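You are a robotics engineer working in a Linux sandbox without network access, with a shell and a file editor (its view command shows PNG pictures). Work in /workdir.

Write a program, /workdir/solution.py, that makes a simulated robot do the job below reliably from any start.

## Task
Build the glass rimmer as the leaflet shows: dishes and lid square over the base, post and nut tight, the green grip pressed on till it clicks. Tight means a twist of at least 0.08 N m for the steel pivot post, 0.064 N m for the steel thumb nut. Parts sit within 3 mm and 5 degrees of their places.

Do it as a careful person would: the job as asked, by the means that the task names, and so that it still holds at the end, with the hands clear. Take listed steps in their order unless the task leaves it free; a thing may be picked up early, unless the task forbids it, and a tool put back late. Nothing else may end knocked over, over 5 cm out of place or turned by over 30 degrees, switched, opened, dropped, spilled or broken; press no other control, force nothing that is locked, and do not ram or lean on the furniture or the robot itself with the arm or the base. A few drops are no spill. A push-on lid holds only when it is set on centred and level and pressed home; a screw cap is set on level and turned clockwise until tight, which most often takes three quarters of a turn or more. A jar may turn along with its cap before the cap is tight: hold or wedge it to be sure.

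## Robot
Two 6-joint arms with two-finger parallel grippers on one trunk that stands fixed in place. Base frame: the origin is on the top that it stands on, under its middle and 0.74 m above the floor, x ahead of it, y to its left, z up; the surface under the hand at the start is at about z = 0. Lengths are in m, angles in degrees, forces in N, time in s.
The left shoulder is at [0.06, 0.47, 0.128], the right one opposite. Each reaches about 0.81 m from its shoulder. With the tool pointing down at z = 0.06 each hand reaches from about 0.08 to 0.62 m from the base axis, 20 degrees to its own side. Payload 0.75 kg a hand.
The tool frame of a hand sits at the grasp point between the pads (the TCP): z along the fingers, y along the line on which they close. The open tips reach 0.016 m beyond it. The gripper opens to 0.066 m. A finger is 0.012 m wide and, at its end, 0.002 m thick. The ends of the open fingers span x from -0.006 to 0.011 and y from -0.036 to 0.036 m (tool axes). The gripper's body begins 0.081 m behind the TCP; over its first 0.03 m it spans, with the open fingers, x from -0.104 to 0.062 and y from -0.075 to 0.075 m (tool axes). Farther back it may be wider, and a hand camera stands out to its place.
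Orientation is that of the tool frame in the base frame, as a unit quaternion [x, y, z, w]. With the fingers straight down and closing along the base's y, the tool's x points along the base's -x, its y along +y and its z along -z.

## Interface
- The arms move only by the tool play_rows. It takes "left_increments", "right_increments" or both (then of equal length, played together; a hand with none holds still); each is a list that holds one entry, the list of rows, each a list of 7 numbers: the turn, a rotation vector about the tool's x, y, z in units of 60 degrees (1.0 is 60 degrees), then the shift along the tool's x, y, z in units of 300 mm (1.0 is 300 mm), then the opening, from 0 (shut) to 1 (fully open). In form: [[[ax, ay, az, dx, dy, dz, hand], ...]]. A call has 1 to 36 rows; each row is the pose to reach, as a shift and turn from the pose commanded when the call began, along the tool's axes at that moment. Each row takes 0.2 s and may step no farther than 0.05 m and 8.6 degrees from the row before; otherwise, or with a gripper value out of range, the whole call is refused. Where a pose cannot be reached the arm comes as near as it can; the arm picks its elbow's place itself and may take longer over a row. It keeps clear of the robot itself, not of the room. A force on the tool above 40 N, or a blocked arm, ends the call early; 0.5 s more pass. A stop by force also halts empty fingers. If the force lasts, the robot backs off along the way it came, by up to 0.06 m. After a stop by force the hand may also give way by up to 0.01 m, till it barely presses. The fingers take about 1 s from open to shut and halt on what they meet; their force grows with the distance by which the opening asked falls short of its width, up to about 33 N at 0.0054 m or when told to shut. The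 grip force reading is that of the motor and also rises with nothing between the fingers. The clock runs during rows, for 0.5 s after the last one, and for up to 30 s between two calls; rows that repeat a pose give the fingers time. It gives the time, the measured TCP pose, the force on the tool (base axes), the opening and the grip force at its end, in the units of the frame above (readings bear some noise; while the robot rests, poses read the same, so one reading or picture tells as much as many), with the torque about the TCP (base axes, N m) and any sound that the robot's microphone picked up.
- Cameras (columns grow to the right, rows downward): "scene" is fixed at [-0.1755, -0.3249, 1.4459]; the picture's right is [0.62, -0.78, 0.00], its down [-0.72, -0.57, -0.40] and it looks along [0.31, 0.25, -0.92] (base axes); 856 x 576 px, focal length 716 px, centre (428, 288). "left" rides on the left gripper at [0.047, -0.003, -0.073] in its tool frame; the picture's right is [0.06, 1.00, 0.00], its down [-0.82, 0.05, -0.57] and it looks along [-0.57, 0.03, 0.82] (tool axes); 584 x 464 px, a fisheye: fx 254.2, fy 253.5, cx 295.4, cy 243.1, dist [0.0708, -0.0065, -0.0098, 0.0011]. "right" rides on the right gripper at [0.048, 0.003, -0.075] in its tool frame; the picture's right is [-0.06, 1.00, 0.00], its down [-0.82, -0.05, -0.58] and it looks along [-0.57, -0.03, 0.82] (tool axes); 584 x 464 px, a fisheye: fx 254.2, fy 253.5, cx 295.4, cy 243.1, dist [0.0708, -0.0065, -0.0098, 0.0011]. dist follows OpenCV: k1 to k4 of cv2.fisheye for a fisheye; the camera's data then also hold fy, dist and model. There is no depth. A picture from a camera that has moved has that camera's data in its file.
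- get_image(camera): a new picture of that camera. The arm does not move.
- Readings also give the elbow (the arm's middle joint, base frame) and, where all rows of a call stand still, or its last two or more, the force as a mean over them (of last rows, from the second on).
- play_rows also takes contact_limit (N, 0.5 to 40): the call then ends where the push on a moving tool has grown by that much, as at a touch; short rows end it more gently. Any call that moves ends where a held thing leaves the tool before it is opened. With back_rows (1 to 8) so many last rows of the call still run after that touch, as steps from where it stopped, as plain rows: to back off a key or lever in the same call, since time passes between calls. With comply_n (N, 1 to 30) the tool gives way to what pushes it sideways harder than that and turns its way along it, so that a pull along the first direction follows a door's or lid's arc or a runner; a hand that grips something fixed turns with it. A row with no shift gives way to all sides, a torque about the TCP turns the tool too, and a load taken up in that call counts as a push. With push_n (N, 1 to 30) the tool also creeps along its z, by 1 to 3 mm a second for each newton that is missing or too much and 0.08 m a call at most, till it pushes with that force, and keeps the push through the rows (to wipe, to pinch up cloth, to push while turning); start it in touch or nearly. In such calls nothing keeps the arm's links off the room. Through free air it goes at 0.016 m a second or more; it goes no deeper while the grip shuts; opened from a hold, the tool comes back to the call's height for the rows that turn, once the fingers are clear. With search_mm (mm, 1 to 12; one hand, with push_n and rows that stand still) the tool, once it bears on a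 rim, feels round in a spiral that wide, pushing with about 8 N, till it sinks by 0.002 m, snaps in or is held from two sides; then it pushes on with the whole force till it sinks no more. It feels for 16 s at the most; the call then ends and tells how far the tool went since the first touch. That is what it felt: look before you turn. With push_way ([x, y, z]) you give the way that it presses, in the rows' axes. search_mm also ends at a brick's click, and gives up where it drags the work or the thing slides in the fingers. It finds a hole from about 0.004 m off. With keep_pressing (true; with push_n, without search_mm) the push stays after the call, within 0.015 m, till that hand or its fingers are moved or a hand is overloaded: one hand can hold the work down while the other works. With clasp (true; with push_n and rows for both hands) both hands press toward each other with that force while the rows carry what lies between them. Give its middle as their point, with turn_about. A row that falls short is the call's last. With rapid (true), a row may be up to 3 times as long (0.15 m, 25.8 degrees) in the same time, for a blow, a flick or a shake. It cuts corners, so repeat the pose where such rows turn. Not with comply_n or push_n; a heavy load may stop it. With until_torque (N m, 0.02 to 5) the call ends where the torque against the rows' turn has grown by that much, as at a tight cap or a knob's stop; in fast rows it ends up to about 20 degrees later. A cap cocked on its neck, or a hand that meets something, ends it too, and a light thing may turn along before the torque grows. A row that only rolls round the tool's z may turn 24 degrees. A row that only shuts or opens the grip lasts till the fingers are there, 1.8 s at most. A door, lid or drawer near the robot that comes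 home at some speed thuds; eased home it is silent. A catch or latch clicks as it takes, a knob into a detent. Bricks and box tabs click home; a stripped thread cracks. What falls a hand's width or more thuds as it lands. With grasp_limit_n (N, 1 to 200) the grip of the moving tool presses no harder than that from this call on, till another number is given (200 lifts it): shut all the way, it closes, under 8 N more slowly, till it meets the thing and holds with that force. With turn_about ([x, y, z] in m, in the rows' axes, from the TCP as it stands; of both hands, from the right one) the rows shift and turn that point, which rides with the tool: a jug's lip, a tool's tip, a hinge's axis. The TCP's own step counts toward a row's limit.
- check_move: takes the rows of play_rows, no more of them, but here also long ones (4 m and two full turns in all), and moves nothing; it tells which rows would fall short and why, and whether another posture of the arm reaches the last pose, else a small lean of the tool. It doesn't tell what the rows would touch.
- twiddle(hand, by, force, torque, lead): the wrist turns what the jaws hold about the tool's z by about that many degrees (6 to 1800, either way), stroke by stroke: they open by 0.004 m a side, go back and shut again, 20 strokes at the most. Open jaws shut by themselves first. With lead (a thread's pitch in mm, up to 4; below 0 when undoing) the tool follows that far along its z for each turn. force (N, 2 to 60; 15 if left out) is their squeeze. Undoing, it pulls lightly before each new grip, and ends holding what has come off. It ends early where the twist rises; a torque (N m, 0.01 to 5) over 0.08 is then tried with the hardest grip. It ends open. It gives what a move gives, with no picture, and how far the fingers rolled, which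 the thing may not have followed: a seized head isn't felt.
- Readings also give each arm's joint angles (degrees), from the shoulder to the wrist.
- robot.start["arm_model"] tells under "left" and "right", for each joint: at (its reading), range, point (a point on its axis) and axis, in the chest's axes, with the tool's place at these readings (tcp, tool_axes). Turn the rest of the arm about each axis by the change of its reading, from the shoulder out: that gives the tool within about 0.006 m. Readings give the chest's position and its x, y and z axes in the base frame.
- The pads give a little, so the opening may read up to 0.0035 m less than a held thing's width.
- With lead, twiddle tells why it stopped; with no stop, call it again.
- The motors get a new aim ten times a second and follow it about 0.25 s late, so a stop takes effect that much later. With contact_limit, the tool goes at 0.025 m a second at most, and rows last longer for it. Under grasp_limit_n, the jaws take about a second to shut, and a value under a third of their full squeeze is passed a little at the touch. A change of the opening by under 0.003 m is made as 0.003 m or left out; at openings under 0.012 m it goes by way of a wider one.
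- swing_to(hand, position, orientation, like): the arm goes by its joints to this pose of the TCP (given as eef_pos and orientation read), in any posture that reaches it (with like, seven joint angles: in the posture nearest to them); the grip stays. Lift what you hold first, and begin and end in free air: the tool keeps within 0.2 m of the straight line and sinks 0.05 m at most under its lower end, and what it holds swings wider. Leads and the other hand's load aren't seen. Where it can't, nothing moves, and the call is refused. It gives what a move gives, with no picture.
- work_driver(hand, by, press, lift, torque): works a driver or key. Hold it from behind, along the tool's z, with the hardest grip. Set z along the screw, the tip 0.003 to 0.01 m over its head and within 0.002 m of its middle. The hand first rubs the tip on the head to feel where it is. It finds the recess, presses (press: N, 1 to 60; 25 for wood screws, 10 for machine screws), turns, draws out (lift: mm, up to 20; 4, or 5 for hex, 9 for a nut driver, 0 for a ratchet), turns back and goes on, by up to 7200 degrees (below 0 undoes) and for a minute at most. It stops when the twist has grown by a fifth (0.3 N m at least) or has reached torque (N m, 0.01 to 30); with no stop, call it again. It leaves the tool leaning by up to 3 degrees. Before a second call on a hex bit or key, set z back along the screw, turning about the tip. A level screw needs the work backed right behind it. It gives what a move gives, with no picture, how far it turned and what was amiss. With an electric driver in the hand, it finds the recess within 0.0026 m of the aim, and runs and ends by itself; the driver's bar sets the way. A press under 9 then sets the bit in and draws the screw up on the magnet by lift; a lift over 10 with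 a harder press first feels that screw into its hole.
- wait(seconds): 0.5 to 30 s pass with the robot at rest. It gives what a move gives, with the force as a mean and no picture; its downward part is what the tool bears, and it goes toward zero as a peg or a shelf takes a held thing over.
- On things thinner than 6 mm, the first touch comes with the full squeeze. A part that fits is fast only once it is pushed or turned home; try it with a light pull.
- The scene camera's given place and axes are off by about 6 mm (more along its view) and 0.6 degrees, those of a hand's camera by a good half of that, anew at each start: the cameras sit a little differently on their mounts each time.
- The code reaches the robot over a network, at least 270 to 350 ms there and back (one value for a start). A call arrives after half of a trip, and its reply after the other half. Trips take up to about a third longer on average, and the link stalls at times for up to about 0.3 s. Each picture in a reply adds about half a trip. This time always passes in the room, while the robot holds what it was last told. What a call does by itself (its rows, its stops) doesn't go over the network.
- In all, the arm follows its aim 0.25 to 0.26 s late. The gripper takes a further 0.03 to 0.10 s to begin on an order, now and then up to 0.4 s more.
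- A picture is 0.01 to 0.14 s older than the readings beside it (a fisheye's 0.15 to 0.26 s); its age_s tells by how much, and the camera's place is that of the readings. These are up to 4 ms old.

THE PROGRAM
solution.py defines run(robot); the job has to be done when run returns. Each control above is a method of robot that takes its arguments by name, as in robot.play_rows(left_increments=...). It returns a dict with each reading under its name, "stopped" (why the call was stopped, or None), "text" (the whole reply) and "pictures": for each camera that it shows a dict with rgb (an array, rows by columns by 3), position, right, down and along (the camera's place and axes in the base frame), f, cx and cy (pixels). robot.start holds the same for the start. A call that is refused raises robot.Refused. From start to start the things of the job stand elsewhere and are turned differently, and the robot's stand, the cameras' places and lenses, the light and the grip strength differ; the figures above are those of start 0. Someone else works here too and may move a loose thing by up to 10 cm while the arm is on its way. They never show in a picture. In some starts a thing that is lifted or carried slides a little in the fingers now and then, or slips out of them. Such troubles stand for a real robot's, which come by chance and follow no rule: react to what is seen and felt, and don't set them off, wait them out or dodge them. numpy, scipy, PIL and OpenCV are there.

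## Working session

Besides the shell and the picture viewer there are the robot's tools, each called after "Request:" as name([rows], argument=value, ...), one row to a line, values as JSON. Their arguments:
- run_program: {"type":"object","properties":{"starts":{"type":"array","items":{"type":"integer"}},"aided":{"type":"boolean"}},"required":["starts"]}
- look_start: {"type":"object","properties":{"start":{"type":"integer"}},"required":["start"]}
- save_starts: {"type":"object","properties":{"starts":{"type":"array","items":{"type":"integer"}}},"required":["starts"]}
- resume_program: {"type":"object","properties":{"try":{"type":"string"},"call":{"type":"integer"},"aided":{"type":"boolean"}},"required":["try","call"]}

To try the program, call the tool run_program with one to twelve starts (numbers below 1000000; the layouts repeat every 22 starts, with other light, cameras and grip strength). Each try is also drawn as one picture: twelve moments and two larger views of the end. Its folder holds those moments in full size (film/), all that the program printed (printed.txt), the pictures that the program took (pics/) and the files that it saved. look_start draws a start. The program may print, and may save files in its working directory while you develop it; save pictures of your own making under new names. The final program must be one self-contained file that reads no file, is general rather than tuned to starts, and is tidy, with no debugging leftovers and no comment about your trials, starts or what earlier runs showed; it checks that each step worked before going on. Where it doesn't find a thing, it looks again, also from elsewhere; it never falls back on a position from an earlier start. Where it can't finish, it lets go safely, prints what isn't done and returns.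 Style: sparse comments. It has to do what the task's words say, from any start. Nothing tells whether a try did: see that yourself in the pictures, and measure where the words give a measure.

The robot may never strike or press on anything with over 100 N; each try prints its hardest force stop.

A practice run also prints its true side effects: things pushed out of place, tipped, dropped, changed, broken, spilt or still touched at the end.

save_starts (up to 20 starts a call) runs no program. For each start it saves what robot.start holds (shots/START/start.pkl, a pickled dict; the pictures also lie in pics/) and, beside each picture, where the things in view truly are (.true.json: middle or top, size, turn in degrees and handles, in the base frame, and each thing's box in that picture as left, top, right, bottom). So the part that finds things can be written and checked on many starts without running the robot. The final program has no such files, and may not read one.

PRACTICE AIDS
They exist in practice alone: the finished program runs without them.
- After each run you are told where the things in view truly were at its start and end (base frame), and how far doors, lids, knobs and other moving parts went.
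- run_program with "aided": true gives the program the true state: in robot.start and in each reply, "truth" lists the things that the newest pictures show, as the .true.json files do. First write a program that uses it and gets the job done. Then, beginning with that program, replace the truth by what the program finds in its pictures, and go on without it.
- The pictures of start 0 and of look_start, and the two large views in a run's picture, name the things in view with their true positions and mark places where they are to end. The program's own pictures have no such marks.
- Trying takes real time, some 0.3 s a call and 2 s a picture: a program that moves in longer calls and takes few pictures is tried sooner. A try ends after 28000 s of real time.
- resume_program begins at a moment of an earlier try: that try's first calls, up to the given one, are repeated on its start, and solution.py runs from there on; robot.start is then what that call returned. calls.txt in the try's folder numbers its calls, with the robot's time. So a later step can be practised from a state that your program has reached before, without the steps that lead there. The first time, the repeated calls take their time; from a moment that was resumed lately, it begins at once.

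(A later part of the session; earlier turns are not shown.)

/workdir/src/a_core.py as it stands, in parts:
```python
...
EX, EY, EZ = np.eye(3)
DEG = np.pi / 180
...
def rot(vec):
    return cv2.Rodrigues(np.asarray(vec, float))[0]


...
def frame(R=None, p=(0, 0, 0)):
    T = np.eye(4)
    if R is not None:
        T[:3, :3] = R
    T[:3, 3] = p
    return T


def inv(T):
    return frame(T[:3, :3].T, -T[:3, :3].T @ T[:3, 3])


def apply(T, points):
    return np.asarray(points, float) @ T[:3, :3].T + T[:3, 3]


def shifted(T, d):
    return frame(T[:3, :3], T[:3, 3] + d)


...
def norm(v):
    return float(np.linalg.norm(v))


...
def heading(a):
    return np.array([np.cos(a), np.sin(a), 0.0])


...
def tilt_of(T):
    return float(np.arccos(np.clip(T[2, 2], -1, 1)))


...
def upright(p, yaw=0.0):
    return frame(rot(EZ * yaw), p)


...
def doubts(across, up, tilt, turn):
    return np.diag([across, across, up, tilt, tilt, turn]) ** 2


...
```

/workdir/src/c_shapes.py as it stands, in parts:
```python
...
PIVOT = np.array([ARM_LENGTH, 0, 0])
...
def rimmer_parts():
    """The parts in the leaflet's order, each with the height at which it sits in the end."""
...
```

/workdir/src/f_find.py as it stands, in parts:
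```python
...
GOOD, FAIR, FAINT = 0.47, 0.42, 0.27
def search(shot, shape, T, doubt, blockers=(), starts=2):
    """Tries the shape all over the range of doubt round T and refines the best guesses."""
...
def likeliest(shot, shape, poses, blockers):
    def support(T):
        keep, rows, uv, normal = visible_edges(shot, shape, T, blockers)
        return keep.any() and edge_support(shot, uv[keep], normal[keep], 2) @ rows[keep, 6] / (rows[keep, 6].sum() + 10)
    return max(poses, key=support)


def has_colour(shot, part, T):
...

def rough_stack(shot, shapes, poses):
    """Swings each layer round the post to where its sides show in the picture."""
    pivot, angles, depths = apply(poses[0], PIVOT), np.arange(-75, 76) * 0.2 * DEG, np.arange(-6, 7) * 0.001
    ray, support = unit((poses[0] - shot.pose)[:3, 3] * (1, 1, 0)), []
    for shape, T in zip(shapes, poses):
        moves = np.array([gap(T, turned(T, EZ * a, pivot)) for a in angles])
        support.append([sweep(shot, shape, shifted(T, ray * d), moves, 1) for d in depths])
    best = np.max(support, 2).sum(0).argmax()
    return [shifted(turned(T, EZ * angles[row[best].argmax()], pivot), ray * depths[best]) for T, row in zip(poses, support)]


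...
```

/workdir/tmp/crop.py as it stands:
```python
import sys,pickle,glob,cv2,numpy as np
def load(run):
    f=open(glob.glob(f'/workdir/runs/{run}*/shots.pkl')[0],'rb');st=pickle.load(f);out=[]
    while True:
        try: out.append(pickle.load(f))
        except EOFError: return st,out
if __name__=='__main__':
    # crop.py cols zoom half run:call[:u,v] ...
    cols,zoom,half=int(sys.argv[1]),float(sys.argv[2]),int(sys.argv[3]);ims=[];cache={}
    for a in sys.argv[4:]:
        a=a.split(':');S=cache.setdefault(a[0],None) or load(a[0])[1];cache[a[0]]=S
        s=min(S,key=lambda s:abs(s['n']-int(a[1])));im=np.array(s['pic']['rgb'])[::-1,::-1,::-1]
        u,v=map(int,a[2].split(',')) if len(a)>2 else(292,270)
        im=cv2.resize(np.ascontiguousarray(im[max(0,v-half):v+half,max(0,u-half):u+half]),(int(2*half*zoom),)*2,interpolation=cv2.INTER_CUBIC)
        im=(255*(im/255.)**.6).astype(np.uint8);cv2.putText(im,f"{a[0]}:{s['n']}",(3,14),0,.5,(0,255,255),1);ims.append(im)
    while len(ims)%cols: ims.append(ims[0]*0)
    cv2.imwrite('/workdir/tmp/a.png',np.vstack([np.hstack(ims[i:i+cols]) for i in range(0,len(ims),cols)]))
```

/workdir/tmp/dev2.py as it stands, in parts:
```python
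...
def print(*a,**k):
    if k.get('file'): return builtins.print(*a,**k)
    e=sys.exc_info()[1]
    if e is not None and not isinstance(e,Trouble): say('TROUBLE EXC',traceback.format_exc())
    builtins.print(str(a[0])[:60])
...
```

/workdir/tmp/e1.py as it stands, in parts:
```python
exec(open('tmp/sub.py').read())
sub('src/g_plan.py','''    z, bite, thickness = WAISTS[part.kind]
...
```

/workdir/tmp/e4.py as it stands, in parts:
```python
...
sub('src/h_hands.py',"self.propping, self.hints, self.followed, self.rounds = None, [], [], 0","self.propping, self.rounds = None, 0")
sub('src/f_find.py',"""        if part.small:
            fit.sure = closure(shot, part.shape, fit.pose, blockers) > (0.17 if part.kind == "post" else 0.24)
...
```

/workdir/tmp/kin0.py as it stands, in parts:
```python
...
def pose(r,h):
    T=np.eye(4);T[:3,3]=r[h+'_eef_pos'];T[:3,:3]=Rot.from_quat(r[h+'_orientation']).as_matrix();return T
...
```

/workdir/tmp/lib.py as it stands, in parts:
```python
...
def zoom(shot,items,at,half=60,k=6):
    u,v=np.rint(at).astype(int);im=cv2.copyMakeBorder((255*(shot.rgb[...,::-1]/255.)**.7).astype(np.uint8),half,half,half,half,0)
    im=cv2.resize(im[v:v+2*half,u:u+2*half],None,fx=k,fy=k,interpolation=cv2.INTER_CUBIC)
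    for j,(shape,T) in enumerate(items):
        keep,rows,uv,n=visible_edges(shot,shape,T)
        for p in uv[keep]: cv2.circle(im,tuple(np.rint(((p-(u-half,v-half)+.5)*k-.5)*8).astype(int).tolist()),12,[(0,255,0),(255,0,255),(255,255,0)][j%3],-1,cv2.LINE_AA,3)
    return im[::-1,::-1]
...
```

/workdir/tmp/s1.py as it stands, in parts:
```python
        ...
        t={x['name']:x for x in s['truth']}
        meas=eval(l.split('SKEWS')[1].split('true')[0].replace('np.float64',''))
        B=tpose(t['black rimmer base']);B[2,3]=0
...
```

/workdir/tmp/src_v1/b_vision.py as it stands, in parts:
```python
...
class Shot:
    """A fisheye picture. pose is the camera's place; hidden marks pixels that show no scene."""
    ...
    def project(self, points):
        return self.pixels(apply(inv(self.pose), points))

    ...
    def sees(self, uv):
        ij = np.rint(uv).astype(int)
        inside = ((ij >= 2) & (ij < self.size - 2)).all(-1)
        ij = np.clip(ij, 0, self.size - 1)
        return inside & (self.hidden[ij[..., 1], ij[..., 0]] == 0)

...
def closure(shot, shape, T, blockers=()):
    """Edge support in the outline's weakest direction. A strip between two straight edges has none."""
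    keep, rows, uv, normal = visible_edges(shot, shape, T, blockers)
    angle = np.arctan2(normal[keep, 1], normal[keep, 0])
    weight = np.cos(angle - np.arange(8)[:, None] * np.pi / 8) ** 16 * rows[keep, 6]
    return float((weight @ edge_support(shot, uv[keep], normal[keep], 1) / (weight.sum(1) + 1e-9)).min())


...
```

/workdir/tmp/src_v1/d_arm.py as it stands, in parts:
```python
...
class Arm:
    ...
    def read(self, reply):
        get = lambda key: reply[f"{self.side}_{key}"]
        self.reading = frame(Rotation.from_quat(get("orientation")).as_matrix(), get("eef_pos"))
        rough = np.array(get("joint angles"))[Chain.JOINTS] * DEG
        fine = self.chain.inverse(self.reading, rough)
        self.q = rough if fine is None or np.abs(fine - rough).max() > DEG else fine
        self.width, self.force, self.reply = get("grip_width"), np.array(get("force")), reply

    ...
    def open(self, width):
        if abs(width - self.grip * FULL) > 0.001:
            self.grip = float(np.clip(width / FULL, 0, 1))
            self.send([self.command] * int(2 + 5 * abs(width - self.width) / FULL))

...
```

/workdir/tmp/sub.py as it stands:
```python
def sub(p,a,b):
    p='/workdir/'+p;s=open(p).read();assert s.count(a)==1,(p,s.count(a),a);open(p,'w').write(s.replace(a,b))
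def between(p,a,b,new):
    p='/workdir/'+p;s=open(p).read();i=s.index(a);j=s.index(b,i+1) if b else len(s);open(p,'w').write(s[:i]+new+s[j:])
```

View /workdir/tmp/a.png

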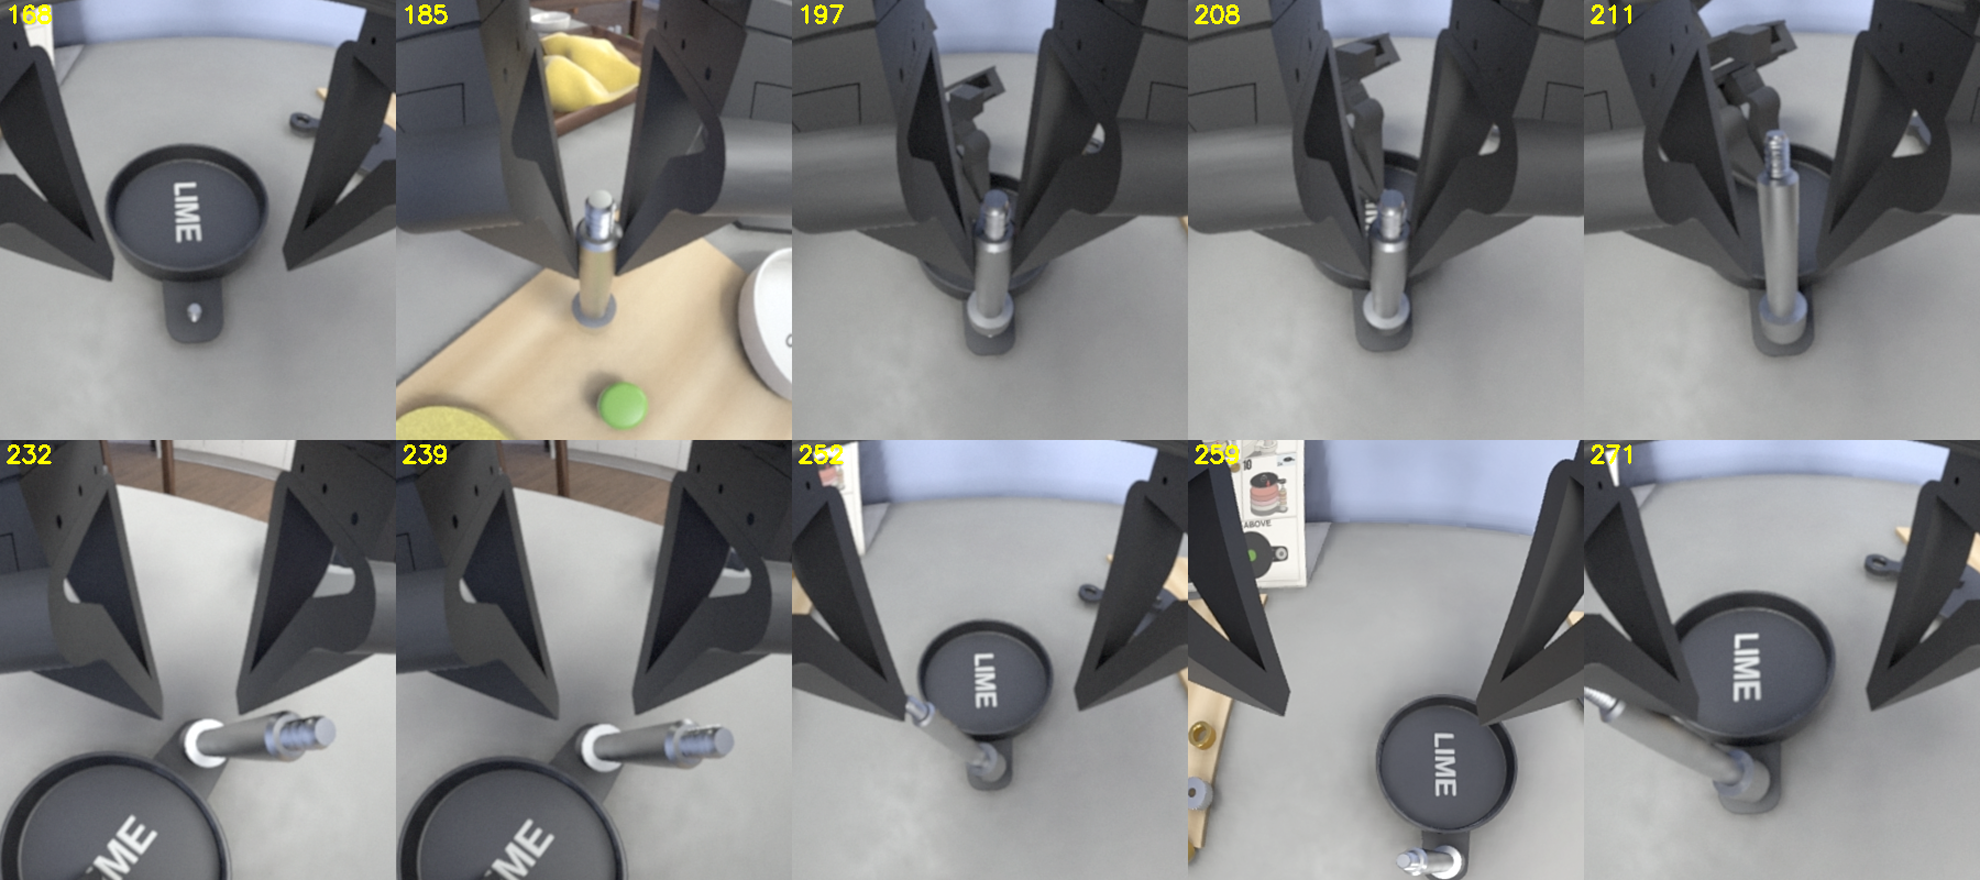

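```bash
cd /workdir
cat > tmp/p1.py <<'E'
exec(open('/workdir/tmp/lib.py').read())
from PIL import Image
def pic(run,n):
    f=glob.glob(f'runs/{run}/pics/{n:03d}_*.json')[0];p=json.load(open(f));p['rgb']=np.array(Image.open(f[:-4]+'png').convert('RGB'));return Shot(p)
P=rimmer_parts();base,post=P[:2]
B=upright((.2875,.0017,0),179*DEG)
if __name__=='__main__':
  ims=[];corr=np.eye(4)
  for n in (168,197,208,211,232,252):
    shot=pic('053_start242',n)
    if n in(168,232,252):
        fit=max([search(shot,base.shape,shifted(B,(dx,dy,0)),doubts(.006,.004,2.5*DEG,4*DEG)) for dx in(-.02,0,.02) for dy in (-.02,0,.02)],key=lambda f:f.score);corr=B@inv(fit.pose)
        if n==168: c0=corr
    shot.pose=corr@shot.pose
    stud=apply(B,PIVOT);fits=[]
    if n>168:
      for z in {197:(.05,),208:(.025,)}.get(n,(.013,)):
        for t,a in [(0,0)]+[(t,a) for t in (7,14,21) for a in range(0,360,30)]*(n>208):
            T=frame(rot(heading(a*DEG)*t*DEG),stud+EZ*z);fits.append(search(shot,post.shape,T,doubts(.002,.002,3*DEG,.001),(),1))
      f=max(fits,key=lambda f:f.score);print(n,f'{f.score:.2f}','foot',(f.pose[:3,3]-stud)*1e3,'lean',f.pose[:2,2]/DEG,'cam',shot.pose[:3,3]*1e3,shot.pose[:3,2]/DEG)
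    ims.append(zoom(shot,[(base.shape,B)]+[(post.shape,f.pose)]*(n>168) if n>168 else [(base.shape,B)],shot.project(stud+EZ*.06),125,2.6))
  cv2.imwrite('tmp/a.png',np.vstack([np.hstack(ims[:3]),np.hstack(ims[3:])]))
E
python tmp/p1.py; grep -h -A12 "MATE steel post" runs/052_*/log.txt | grep -E "push|FIX|MATE" | cut -c1-150; grep -h "FIX steel post" runs/0[45]*/log.txt | awk 'NR%2' | cut -d']' -f2 | tr '\n' ' ' | sed 's/ FIX steel post//g' | cut -c1-900
```

```text
197 0.51 foot [-0.3  0.2 50.9] lean [-1.   0.6] cam [158.2  11.3 211.3] [ 33.4  -3.3 -46.4]
208 0.52 foot [-0.4 -1.5 23.5] lean [-0.2  0.2] cam [160.3   8.5 184.4] [ 32.8  -2.9 -46.9]
211 0.52 foot [-2.7 -0.9 17. ] lean [16.7  0.5] cam [163.9   7.9 171.9] [ 33.   -2.5 -46.8]
232 0.46 foot [-0.3  0.9 16.1] lean [ 8.1 16.6] cam [248.5  27.5 169.1] [-27.4 -17.8 -47.1]
252 0.32 foot [-7.9  0.  12.4] lean [14.1  2.3] cam [152.7  11.2 231.7] [ 32.9  -2.4 -46.9]
[95 290s p32] MATE steel post 0.018
[106 307s p33]  push [-1.2  0.1  6. ]mm [0. 0. 0.]deg [ 1.6  6.1 12.7] 15.0
[107 308s p33] FIX steel post [-1.2  0.2  2. ]  TRUE [194.  -2.  13.] yaw 59.0 tilt 0 base [276.  -5.   0.] yaw 178.0 tilt 0
[104 309s p32] MATE steel post 0.018
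[115 324s p33]  push [-0.7 -0.4  5.1]mm [ 0.  -0.2 -0. ]deg [-0.1  0.1  9.4] 14.1
[116 326s p33] FIX steel post [-0.4 -0.3  1.1]  TRUE [188.  -1.  13.] yaw -71.0 tilt 0 base [270.  -1.   0.] yaw -180.0 tilt 0
[105 330s p33] MATE steel post 0.018
[115 345s p34]  push [ 0.3  5.  13. ]mm [ 1.5 -0.3  0.1]deg [-0.1  2.7 15.5] 22.0
[125 360s p35]  push [ 0.   3.1 13.4]mm [ 1.3 -0.4  0.2]deg [ 1.6  8.1 10.3] 22.4
[132 371s p36]  push [0.5 0.9 6.5]mm [ 0.4 -0.1 -0. ]deg [ 2.   4.5 13.3] 15.5
 [-1.  -0.4  2.4  [-1.2  0.3  3.   [-6.9  0.4  1.2  [-1.6 -0.7  2.   [-0.5  0.3  1.7  [-1.2  0.5  1.5  [-1.3  0.4  0.6  [-1.3  0.   1.7  [-2.9 -1.   1.9  [-0.5 -0.   1.5  [-3.2 -1.   2.4  [-0.   0.   1.6  [-0.   0.   1.2  [0.  0.  1.6  [-0.   0.   1.8  [-0.  -0.   1.2  [-0.   0.   1.3  [0.  0.  1.4  [-0.1  0.   0.1  [-1.5 -0.8  2.5  [-1.2 -0.2  1.5  [1.4 0.9 0.8  [-1.7 -0.6  3.   [-1.6 -0.9  2.4  [-1.9  1.   2.8  [-1.2  0.2  2.   [-0.4 -0.3  1.1  [-0.5  0.5  2.5 
```

```bash
cd /workdir && cp -r src tmp/src_v2 && python - <<'E'
exec(open('tmp/sub.py').read())
sub('src/f_find.py','def rough_stack(','''def leaning(shot, post, stud, blockers):
    """The fit, if there is one, of the post hanging askew on its stud."""
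    poses = [frame(rot(heading(a) * tilt * DEG), stud + EZ * 0.016) for tilt in (0, 8, 13, 18, 23, 28) for a in np.arange(30) * 12 * DEG]
    fit = search(shot, post.shape, likeliest(shot, post.shape, poses, blockers), doubts(0.003, 0.003, 4 * DEG, 4 * DEG), blockers)
    fit.sure = fit.score > FAIR - 0.03 and fit.seen > 0.7 and closure(shot, post.shape, fit.pose, blockers) > 0.1
    return [fit] if fit.sure and tilt_of(fit.pose) > 6 * DEG and has_colour(shot, post, fit.pose) else []


def rough_stack(''')
E
cat > tmp/p2.py <<'E'
exec(open('/workdir/tmp/p1.py').read().split("if __na"+"me__")[0])
F=sorted(int(f.split('/')[-1].split('_')[0]) for f in glob.glob('runs/053_start242/pics/*.json'))
t0=time.time()
for n in [110,114,168]+[n for n in F if n>250][:42]:
    shot=pic('053_start242',n)
    uv=shot.project(apply(B,PIVOT))
    if not shot.sees(uv) or norm((shot.pose-B)[:2,3])>.2: continue
    fit=max([search(shot,base.shape,shifted(B,(dx,dy,0)),doubts(.006,.004,2.5*DEG,4*DEG),(),1) for dx in(-.02,0,.02) for dy in (-.02,0,.02)],key=lambda f:f.score)
    if fit.score<.4: print(n,'no base');continue
    shot.pose=B@inv(fit.pose)@shot.pose;stud=apply(B,PIVOT)
    T=frame(None,shot.pose[:3,3]);t=time.time();r=leaning(shot,post,stud,[(base.shape,B)])
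    print(n,np.round(shot.pose[:3,3]*1e3),[(round(f.score,2),round(f.seen,2),np.round((f.pose[:3,3]-stud)*1e3).tolist(),np.round(f.pose[:2,2]/DEG).tolist()) for f in r],f'{time.time()-t:.1f}s')
E
python tmp/p2.py | sed 's/np.float64//g'
```

```text
110 [201. -37. 256.] [] 0.2s
114 [268. 122. 246.] [] 0.2s
168 [154.  10. 181.] [] 0.2s
252 [153.  11. 232.] [] 0.2s
257 [265. 121. 248.] [((0.6), 1.0, [-2.0, 0.0, 18.0], [11.0, 26.0])] 0.2s
259 [226.  51. 250.] [((0.5), 1.0, [0.0, 3.0, 16.0], [3.0, 13.0])] 0.2s
262 [ 261. -122.  275.] [] 0.2s
264 [200. -41. 258.] [((0.57), 1.0, [-1.0, -3.0, 13.0], [0.0, 26.0])] 0.2s
271 [174.  -9. 172.] [] 0.2s
274 [288. -20. 173.] [] 0.2s
281 [229.  50. 250.] [((0.51), 1.0, [0.0, 2.0, 17.0], [5.0, 14.0])] 0.2s
284 [202. -40. 257.] [((0.56), 1.0, [-1.0, -3.0, 13.0], [-0.0, 27.0])] 0.2s
288 [250. 112. 253.] [((0.55), 1.0, [-4.0, -1.0, 16.0], [9.0, 22.0])] 0.2s
291 [ 262. -122.  274.] [] 0.2s
303 [312. 184. 252.] [((0.67), 1.0, [0.0, 2.0, 15.0], [5.0, 22.0])] 0.2s
309 [ 304. -194.  266.] [((0.41), 1.0, [-1.0, 1.0, 14.0], [9.0, 4.0])] 0.2s
313 [150.  14. 171.] [((0.54), 1.0, [-2.0, -0.0, 17.0], [6.0, 22.0])] 0.2s
316 [259.  14. 170.] [] 0.2s
320 [246. 109. 253.] [((0.62), 1.0, [-2.0, 2.0, 15.0], [-3.0, -26.0])] 0.2s
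322 [228.  53. 251.] [((0.63), 1.0, [0.0, 2.0, 16.0], [-1.0, -25.0])] 0.2s
325 [ 264. -117.  278.] [((0.46), 1.0, [-6.0, 0.0, 16.0], [8.0, -23.0])] 0.2s
327 [211. -47. 262.] [] 0.2s
338 [311. 184. 251.] [((0.46), 1.0, [-1.0, -0.0, 14.0], [6.0, -5.0])] 0.2s
342 [147.   1. 184.] [] 0.2s
346 [262. -14. 181.] [((0.45), 1.0, [0.0, 1.0, 15.0], [7.0, -20.0])] 0.2s
351 [267. 120. 246.] [((0.58), 1.0, [0.0, 3.0, 15.0], [6.0, -19.0])] 0.2s
353 [227.  52. 249.] [((0.59), 1.0, [-0.0, 2.0, 16.0], [7.0, -20.0])] 0.2s
356 [225. -39. 275.] [] 0.2s
359 [ 263. -119.  272.] [] 0.2s
365 [309. 183. 252.] [((0.46), 1.0, [-1.0, -0.0, 14.0], [12.0, -3.0])] 0.2s
369 [141.  -5. 152.] [((0.42), 1.0, [-3.0, 0.0, 16.0], [5.0, -19.0])] 0.2s
373 [257. -16. 153.] [((0.48), 1.0, [-0.0, 2.0, 13.0], [4.0, -20.0])] 0.2s
379 [158.  12. 232.] [((0.44), 1.0, [-2.0, 1.0, 20.0], [6.0, -19.0])] 0.2s
382 [268. 120. 245.] [((0.57), 1.0, [0.0, 3.0, 15.0], [6.0, -19.0])] 0.2s
384 [229.  49. 251.] [((0.61), 1.0, [-0.0, 2.0, 17.0], [7.0, -21.0])] 0.2s
388 [ 253. -129.  264.] [] 0.2s
390 [227. -43. 272.] [] 0.2s
```

```bash
cd /workdir && cmp solution.py tmp/final_v2.py && echo same; diff -r src tmp/src_v2 | head -80; wc -l src/*.py
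```

```text
same
diff -r src/f_find.py tmp/src_v2/f_find.py
176,183d175
< def leaning(shot, post, stud, blockers):
<     """The fit, if there is one, of the post hanging askew on its stud."""
<     poses = [frame(rot(heading(a) * tilt * DEG), stud + EZ * 0.016) for tilt in (0, 8, 13, 18, 23, 28) for a in np.arange(30) * 12 * DEG]
<     fit = search(shot, post.shape, likeliest(shot, post.shape, poses, blockers), doubts(0.003, 0.003, 4 * DEG, 4 * DEG), blockers)
<     fit.sure = fit.score > FAIR - 0.03 and fit.seen > 0.7 and closure(shot, post.shape, fit.pose, blockers) > 0.1
<     return [fit] if fit.sure and tilt_of(fit.pose) > 6 * DEG and has_colour(shot, post, fit.pose) else []
< 
< 
   152 src/a_core.py
   268 src/b_vision.py
   148 src/c_shapes.py
   224 src/d_arm.py
   104 src/e_map.py
   213 src/f_find.py
   260 src/g_plan.py
   359 src/h_hands.py
   454 src/i_job.py
    13 src/z_run.py
  2195 total
```

```bash
cd /workdir && cat src/h_hands.py
```

```text
# ---------------------------------------------------------------- looking, taking and setting down

# Hand places (y mirrored for the right arm) and headings from which the cameras cover the table.
STATIONS = [((0.27, 0.06, 0.18), 0), ((0.17, 0.19, 0.17), 15), ((0.36, 0.28, 0.18), -100), ((0.38, 0.3, 0.18), 20),
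            ((0.35, 0.35, 0.18), 140), ((0.26, 0.2, 0.18), 160), ((0.42, 0.08, 0.18), -20), ((0.24, 0.08, 0.18), -120)]
NUDGE = doubts(0.008, 0, 0, 9 * DEG)
SLIDES = [(0.001, 0.0004, 0.001, 0.01, 0.02, 0.02), (0.004, 0.001, 0.004, 0.04, 0.15, 0.1), (0.004, 0.001, 0.015, 0.04, 0.15, 0.1)]


def joined(parts):
    if len(parts) == 1:
        return parts[0].shape
    whole = Shape()
    for part in parts:
        whole.join(part.shape, inv(parts[0].pose) @ part.pose)
    return whole.with_lug()


def swivel(part, angle):
    """The doubt of a dish or the lid that may have swung round the post by so much."""
    turn = lever(-part.pose[:3, :3] @ PIVOT)[:, 5:] * angle * part.eyed
    return turn @ turn.T


class Hands:
    """What both arms can do with a loose part."""

    def __init__(self, robot):
        self.robot = robot
        self.arms = [Arm(robot, side) for side in ("left", "right")]
        self.parts = rimmer_parts()
        self.base, self.post, self.lid, self.grip = (self.parts[i] for i in (0, 1, 9, 11))
        self.map, self.plan = Map(self.arms, self.parts), Planner(self.arms, self.parts)
        self.propping, self.rounds, self.misses = None, 0, []

    def go(self, arm, goal):
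        for T in self.plan.route(arm, goal):
            d = gap(arm.tool(), T)
            if norm(d[:3]) > 0.004 or norm(d[3:]) > 2 * DEG:
                arm.move(T, 0.2 if norm(d[:2]) > 0.05 else 0.1)

    def park(self, arm):
        if norm(gap(arm.tool(), self.plan.hub(arm))[:3]) > 0.03:
            self.go(arm, self.plan.hub(arm))

    def travel(self, arm, goal):
        for other in self.arms:
            if other not in (arm, self.propping):
                self.park(other)
        self.go(arm, goal)

    def blockers(self, part, ignore=()):
        close = lambda p: part.lost or norm((p.pose - part.pose)[:2, 3]) < 0.16
        return [(p.shape, p.pose) for p in self.parts if p is not part and p not in ignore and not p.lost and close(p)]

    def track(self, shot, part, alone=False):
        """Corrects the map by the part's outline, the base's with all that is on it. False if it isn't near its place."""
        members = [part] + [p for p in self.parts if p.fitted and part is self.base and not alone]
        blockers, doubt = self.blockers(part, members), self.map.doubt(shot.arm, part)
        fit = search(shot, joined(members), part.pose, doubt, blockers)
        if fit.seen < 0.05 and shot.arm.held:
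            return True
        if fit.score < GOOD and any([self.has_swung(shot, p) for p in members[:0:-1] if p.eyed]):
            fit = search(shot, joined(members), part.pose, doubt, blockers)
        if fit.score < GOOD or fit.worth < fit.score - 0.03:
            wider = search(shot, joined(members), part.pose, doubt + NUDGE, blockers)
            if wider.score > max(FAIR + 0.02, fit.score + 0.05) and wider.seen > 0.25:
                self.map.loosen(part, NUDGE)
                fit = wider
        if fit.score < (FAINT if fit.worth > fit.score - 0.012 else FAIR):
            return False
        if len(members) == 1:
            self.map.absorb(shot, part, fit)
        else:
            self.track_each(shot, members, inv(shot.pose) @ fit.pose @ inv(part.pose))
        return True

    def has_swung(self, shot, part):
        """Whether a dish or the lid has swung round the post. If so, notes how far."""
        blockers, doubt = self.blockers(part), self.map.doubt(shot.arm, part)
        swung = lambda angle: turned(part.pose, EZ * angle, apply(part.pose, PIVOT))
        old = search(shot, part.shape, part.pose, doubt, blockers, 1)
        if old.score > FAIR or old.seen < 0.25:
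            return False
        guess = likeliest(shot, part.shape, [swung(a) for a in np.arange(-60, 61) * 1.5 * DEG], blockers)
        new = search(shot, part.shape, guess, doubt, blockers, 1)
        if new.score < max(GOOD, old.score + 0.12) or new.seen < 0.25 or not has_colour(shot, part, new.pose):
            return False
        self.map.put(part, guess, doubts(0.0003, 0.0005, 0.2 * DEG, 0.2 * DEG) + swivel(part, 2 * DEG), fitted=True)
        return True

    def track_each(self, shot, members, to_camera):
        for part, seen in [(p, to_camera @ p.pose) for p in members]:
            fit = search(shot, part.shape, shot.pose @ seen, self.map.own_doubt(part), self.blockers(part), 1)
            part.seen = fit.score > FAIR or has_colour(shot, part, fit.pose)
            if fit.score > FAIR and part.kind != "spacer":
                self.map.absorb(shot, part, fit)

    def refit(self, shot):
        """Finds how the held part lies in the fingers, in which it may have slid."""
        part, tool = shot.arm.held, shot.arm.tool()
        axes = lever(part.pose[:3, 3] - apply(tool, TIP)) @ np.kron(np.eye(2), tool[:3, :3])
        shows = np.repeat([1, 0.1 if part.shape.fillets else 1], 3)
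        fits = [search(shot, part.shape, part.pose, axes @ np.diag(np.square(shows * slide)) @ axes.T, self.blockers(part))
                for slide in SLIDES[:2 + (part is self.post)]]
        fit = max(fits, key=lambda f: f.score - 0.04 * fits.index(f))
        if fit.score > FAIR:
            part.pose, part.hold = fit.pose, inv(tool) @ fit.pose
        elif fit.score < 0.25 or not has_colour(shot, part, part.pose):
            self.lose(shot.arm)

    def look(self, arm, part=None, refit=True):
        """Takes a picture, and follows what is held and that part in it."""
        shot = self.map.shoot(arm)
        if arm.held and arm.width < 0.0005:
            self.lose(arm)
        if arm.held and refit and not arm.held.soft:
            self.refit(shot)
        if part and not self.track(shot, part):
            part.lost = part is self.base
            raise Trouble(f"the {part.name} isn't where it was")
        return shot

    def note(self, shot, part, fit):
        """Enters a newly recognised part in the map."""
        at, axis = fit.pose[:3, 3], fit.pose[:3, 2]
        settled = lambda way: turned(fit.pose, swing(axis, unit(way)), apply(fit.pose, part.middle))
        if part is self.base:
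            self.map.put(part, upright(at * (1, 1, 0), yaw_of(fit.pose)), doubts(0.03, 0.0002, 0.002, 0.3))
        elif part.small and abs(axis[2]) > 0.98:
            self.map.put(part, settled(axis * EZ), doubts(0.03, 0.004, 0.5 * DEG, 0.5 * DEG))
        elif part.small and part is not self.post and abs(axis[2]) < (0.5 if part is self.grip else 0.2):
            self.map.put(part, settled(axis * (1, 1, 0)), doubts(0.03, 0.004, 0.5 * DEG, 6 * DEG))
        else:
            self.map.put(part, fit.pose, doubts(0.03, 0.004, (6 if part.small else 3) * DEG, 6 * DEG))
        self.map.absorb(shot, part, fit)
        for other in self.parts:
            if other.small and not (other.lost or other.fitted or part.small):
                other.lost = apart(placed(other.pose, other.balls), placed(part.pose, part.balls)) < -0.015

    def scan(self, shot):
        """Searches a picture for all parts whose places aren't known: on the table, and fallen on the rimmer."""
        begun = any(p.fitted for p in self.parts)
        if self.base.lost and begun:
            self.scan_rimmer(shot)
        for small in (False, True):
            parts = [p for p in self.parts[begun:] if p.small == small]
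            self.scan_level(shot, parts, 0.008, lambda uv: not self.taken(shot, uv, small))
            if self.base.done:
                top = [p for p in self.parts if p.eyed and (p.fitted or p is self.base)][-1]
                ground = top.seat + (0.003 if small else top.height)
                near = lambda point, reach: norm((point - top.pose[:3, 3])[:2]) < reach
                parts = [p for p in parts if p is not self.base and p.pose is not None and (self.rounds or near(p.pose[:3, 3], 0.16))]
                reach = RIM if small and top is not self.lid else 0.11
                self.scan_level(shot, parts, ground, lambda uv: near(shot.on_level(uv, ground + 0.01), reach))
        if self.post.lost and (self.rounds or self.post.pose is not None):
            for fit in [f for f in fallen(shot, self.post, ()) if f.score > FAIR + 0.02][:1]:
                self.note(shot, self.post, fit)

    def scan_level(self, shot, parts, ground, open_to):
        parts = [p for p in parts if p.lost]
        if not parts:
            return
        small = parts[0].small
        sizes = (ground + 0.012, (0.012, 0.0145), 0.001, 0.0015) if small else (ground + 0.018, (0.052, 0.056, 0.06), 0.002, 0.002)
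        for uv in round_spots(shot, *sizes):
            wanted = {p.name: p for p in parts if p.lost}
            if wanted and open_to(uv):
                rivals = {self.base.name: self.base, self.lid.name: self.lid} if not small else {}
                fits = [(fit.worth, fit, p) for p in {**rivals, **wanted}.values()
                        for fit in recognise(shot, p, uv, 0 if p is self.base else ground)[:1]]
                _, fit, part = max(fits, key=lambda f: f[0], default=(0, None, None))
                if part in wanted.values() and fit.sure and self.credible(part, fit.pose):
                    self.note(shot, part, fit)

    def credible(self, part, pose):
        """Whether the part can lie there, and close looks haven't twice found that it doesn't."""
        misses = sum(name == part.name and norm((T - pose)[:2, 3]) < 0.025 for name, T in self.misses)
        return misses < 2 and room(placed(pose, part.balls)) > -0.02

    def scan_rimmer(self, shot):
        members = [self.base] + [p for p in self.parts if p.fitted]
        whole, top = joined(members), max(p.seat + p.height for p in members if p.eyed)
        guesses = [upright(shot.on_level(uv, top) - EZ * top, yaw_of(self.base.pose))
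                   for uv in round_spots(shot, top, (RIM,), 0.002, 0.002)[:4]]
        fits = [search(shot, whole, T, doubts(0.004, 0.002, DEG, 1), self.blockers(self.base, members)) for T in guesses + [self.base.pose]]
        fits = [fit for fit in fits if fit.score > FAIR + 0.02 and fit.seen > 0.35 and lug_support(shot, whole, fit.pose) > 0.25]
        if fits:
            pose = max(fits, key=lambda f: f.worth).pose
            self.map.put(self.base, upright(pose[:3, 3] * (1, 1, 0), yaw_of(pose)), doubts(0.01, 0.0002, 0.002, 0.1))
            self.base.lost = not self.track(shot, self.base)

    def taken(self, shot, uv, small):
        """Whether a known part explains that pixel. The lettering in a dish is searched only as a last resort."""
        known = [p for p in self.parts if not p.lost]
        balls = [placed(p.pose, p.beads if self.rounds else p.balls) for p in known if small]
        balls += [placed(p.pose, np.array([(0, 0, 0.01, 0.035)])) for p in known if not (p.small or self.rounds)]
        balls = np.vstack(balls + [np.zeros(4)])
        miss = np.linalg.norm(np.cross(balls[:, :3] - shot.pose[:3, 3], shot.rays(uv)), axis=1)
        return (miss < balls[:, 3] + 0.005 * small).any()

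    def survey(self, arm, station):
        (x, y, z), yaw = station
        arm.open(FULL)
        views = [down((x, y * arm.sign, z - 0.02 * (self.rounds % 2)), (yaw + turn) * DEG * arm.sign)
                 for turn in ((0, 30, -30)[self.rounds % 3], 0, -20, 20)]
        self.travel(arm, next(T for T in views if arm.solve(T, margin=8 * DEG) is not None))
        shot = self.map.shoot(arm)
        for part in self.parts:
            if not (part.lost or part.small or part.fitted) and norm((part.pose - shot.pose)[:2, 3]) < 0.2:
                self.track(shot, part)
        self.scan(shot)

    def find(self, part):
        """Looks from one station after another, beginning near where the part was last seen."""
        last = HOME if part.pose is None else part.pose
        distance = lambda arm, station: norm(np.multiply(station[0][:2], (1, arm.sign)) - last[:2, 3])
        for arm, station in sorted(product([a for a in self.arms if not a.held], STATIONS), key=lambda option: distance(*option)):
            if not part.lost:
                return
            self.survey(arm, station)
        if part.lost:
            self.rounds, self.misses = self.rounds + 1, []
            raise Trouble(f"the {part.name} is nowhere to be seen")

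    def look_afresh(self):
        """Forgets the loose parts, in case one has been mistaken, and looks over the whole table."""
        for part in self.parts:
            part.lost |= not (part.done or part.fitted)
        for arm, station in product(self.arms[::-1], STATIONS[:6]):
            self.survey(arm, station)

    def inspect(self, part):
        """Makes sure from close by where and how the part lies, and searches for it if it is gone."""
        for _ in range(4):
            self.find(part)
            shot, fit = self.study(part)
            if fit:
                self.note(shot, part, fit)
                if part is self.grip:
                    self.tell_ends(shot, part)
                return
            part.lost = True
            self.misses.append((part.name, part.pose))
            self.scan(shot)
        raise Trouble(f"the {part.name} can't be made out")

    def study(self, part):
        """The last close picture and the part's fit in it. What doesn't plainly lie flat is seen from more sides."""
        (arm, T), shots, fits = self.plan.viewpoint(part), [], []
        for turn in (0, np.pi, np.pi / 2):
            shot, more = self.close_up(*self.plan.viewpoint(part, hand_yaw(T) + turn, [arm]) if turn else (arm, T), part)
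            plain = lambda fit: tilt_of(fit.pose) < 11 * DEG and (fit.score > 0.6 or part.kind != "nut")
            if more and more[0].sure and (not part.small or plain(more[0]) and not any(f.sure for f in fits)):
                return shot, more[0]
            shots.append(shot)
            fits += more
            if turn and (not fits or any(f.sure for f in fits)):
                break
        again = lambda picture, fit: search(picture, part.shape, fit.pose, doubts(0.002, 0.002, 4 * DEG, 4 * DEG), self.blockers(part), 1)
        views = [[again(picture, fit) for picture in shots] for fit in fits if fit.sure]
        merit = lambda view: np.mean([fit.score for fit in view])
        return shot, max(views, key=merit)[-1] if views and max(map(merit, views)) > FAIR - 0.02 else None

    def tell_ends(self, shot, part):
        """The grip looks much the same either way up, but for the hole in its underside."""
        facing = lambda: unit(shot.pose[:3, 3] - apply(part.pose, part.middle)) @ part.pose[:3, 2]
        if abs(facing()) < 0.45:
            arm, T = self.plan.end_view(part)
            self.travel(arm, T)
            shot = self.look(arm, part)
        if (hollowness(shot, part, part.pose) > 0.2) != (facing() < 0):
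            self.map.put(part, part.pose @ turned(np.eye(4), EX * np.pi, part.middle), self.map.own_doubt(part) + doubts(0.003, 0.002, 0, 0))
            self.track(shot, part)

    def close_up(self, arm, T, part):
        arm.open(FULL)
        self.travel(arm, T)
        shot = self.map.shoot(arm)
        if part is self.post and tilt_of(part.pose) > 1:
            return shot, [fit for fit in fallen(shot, part, self.blockers(part)) if norm((fit.pose - part.pose)[:2, 3]) < 0.12]
        uv, ground = shot.project(apply(part.pose, part.middle)), lowest(part, part.pose)
        radii, step = ((0.012, 0.0145), 0.001) if part.small else ((part.radius,), 0.002)
        level = apply(part.pose, part.middle)[2]
        off = lambda spot: norm(shot.on_level(spot, level) - shot.on_level(uv, level))
        for spot in [s for s in round_spots(shot, level, radii, step, 0.002) if off(s) < 0.02][:1] + [uv]:
            fits = recognise(shot, part, spot, ground, self.blockers(part), True)
            if fits and fits[0].sure:
                break
        return shot, fits

    def align(self, arm, aim, mark, within=0.001, point=(0, 0, 0)):
        """Takes the tool to a pose that depends on what the camera sees, till it is there."""
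        for _ in range(4):
            if norm(gap(arm.tool(), aim())[:3]) > 0.005:
                arm.move(aim(), 0.05)
            arm.settle(aim(), within, point=point)
            self.look(arm, mark)
            miss = apply(aim(), point) - apply(arm.tool(), point)
            if norm(miss[:2]) < 1.4 * within and abs(miss[2]) < 0.002:
                return

    def take(self, arm, part, way, mark=None):
        mark = mark or part
        arm.open(max(way.opening, 0.04))
        self.travel(arm, way.tool(part.pose, 0.05))
        self.look(arm, mark)
        arm.open(way.opening)
        arm.move(way.tool(part.pose, 0.02), 0.06)
        self.look(arm, mark)
        self.align(arm, lambda: way.tool(part.pose), mark)
        arm.shut(6 if part.soft else 200)
        if not way.thickness - (0.012 if part.soft else 0.005) < arm.width < way.thickness + 0.002:
            raise Trouble(f"the fingers missed the {part.name}")
        part.fitted = False
        arm.held, part.hold = part, inv(arm.tool()) @ part.pose
        part.hold[1, 3] -= apply(part.hold, way.point)[1]

    def pick(self, part):
        """Lifts the part. If it can't be taken the way it is to be fitted, it is first set down elsewhere."""
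        for _ in range(5):
            arm, way = self.plan.grasp(part)
            self.take(arm, part, way)
            self.look(arm)
            arm.rise(0.03, 0.04)
            self.look(arm)
            if way.direct:
                return arm
            self.set_down(arm)
            self.inspect(part)
        raise Trouble(f"the {part.name} won't lie so that it can be taken")

    def set_down(self, arm):
        T, = cheapest(self.plan.rests(arm, arm.held, arm.held.hold), f"no place to set the {arm.held.name} down")
        self.travel(arm, shifted(T, EZ * 0.025))
        self.look(arm)
        T = shifted(arm.tool(), -EZ * lowest(arm.held, arm.held.pose))
        arm.push(T, 0.03)
        arm.push(shifted(T, EZ * max(-0.003, T[2, 3] - arm.tool()[2, 3])))
        self.let_go(arm, 0.018)
        self.withdraw(arm)

    def let_go(self, arm, slack):
        part, arm.held = arm.held, None
        self.map.put(part, arm.tool() @ part.hold, doubts(0.002, 0.002, 0.02, 0.04))
        arm.open(arm.width + slack)

    def withdraw(self, arm, by=0.04):
        arm.move(arm.tool() @ frame(None, (0, 0, -by)), 0.06)

    def forget(self, arm):
        part, arm.held = arm.held, None
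        part.pose, part.lost = arm.tool() @ part.hold, True
        return part

    def lose(self, arm):
        raise Trouble(f"the {self.forget(arm).name} is no longer in the fingers")
```

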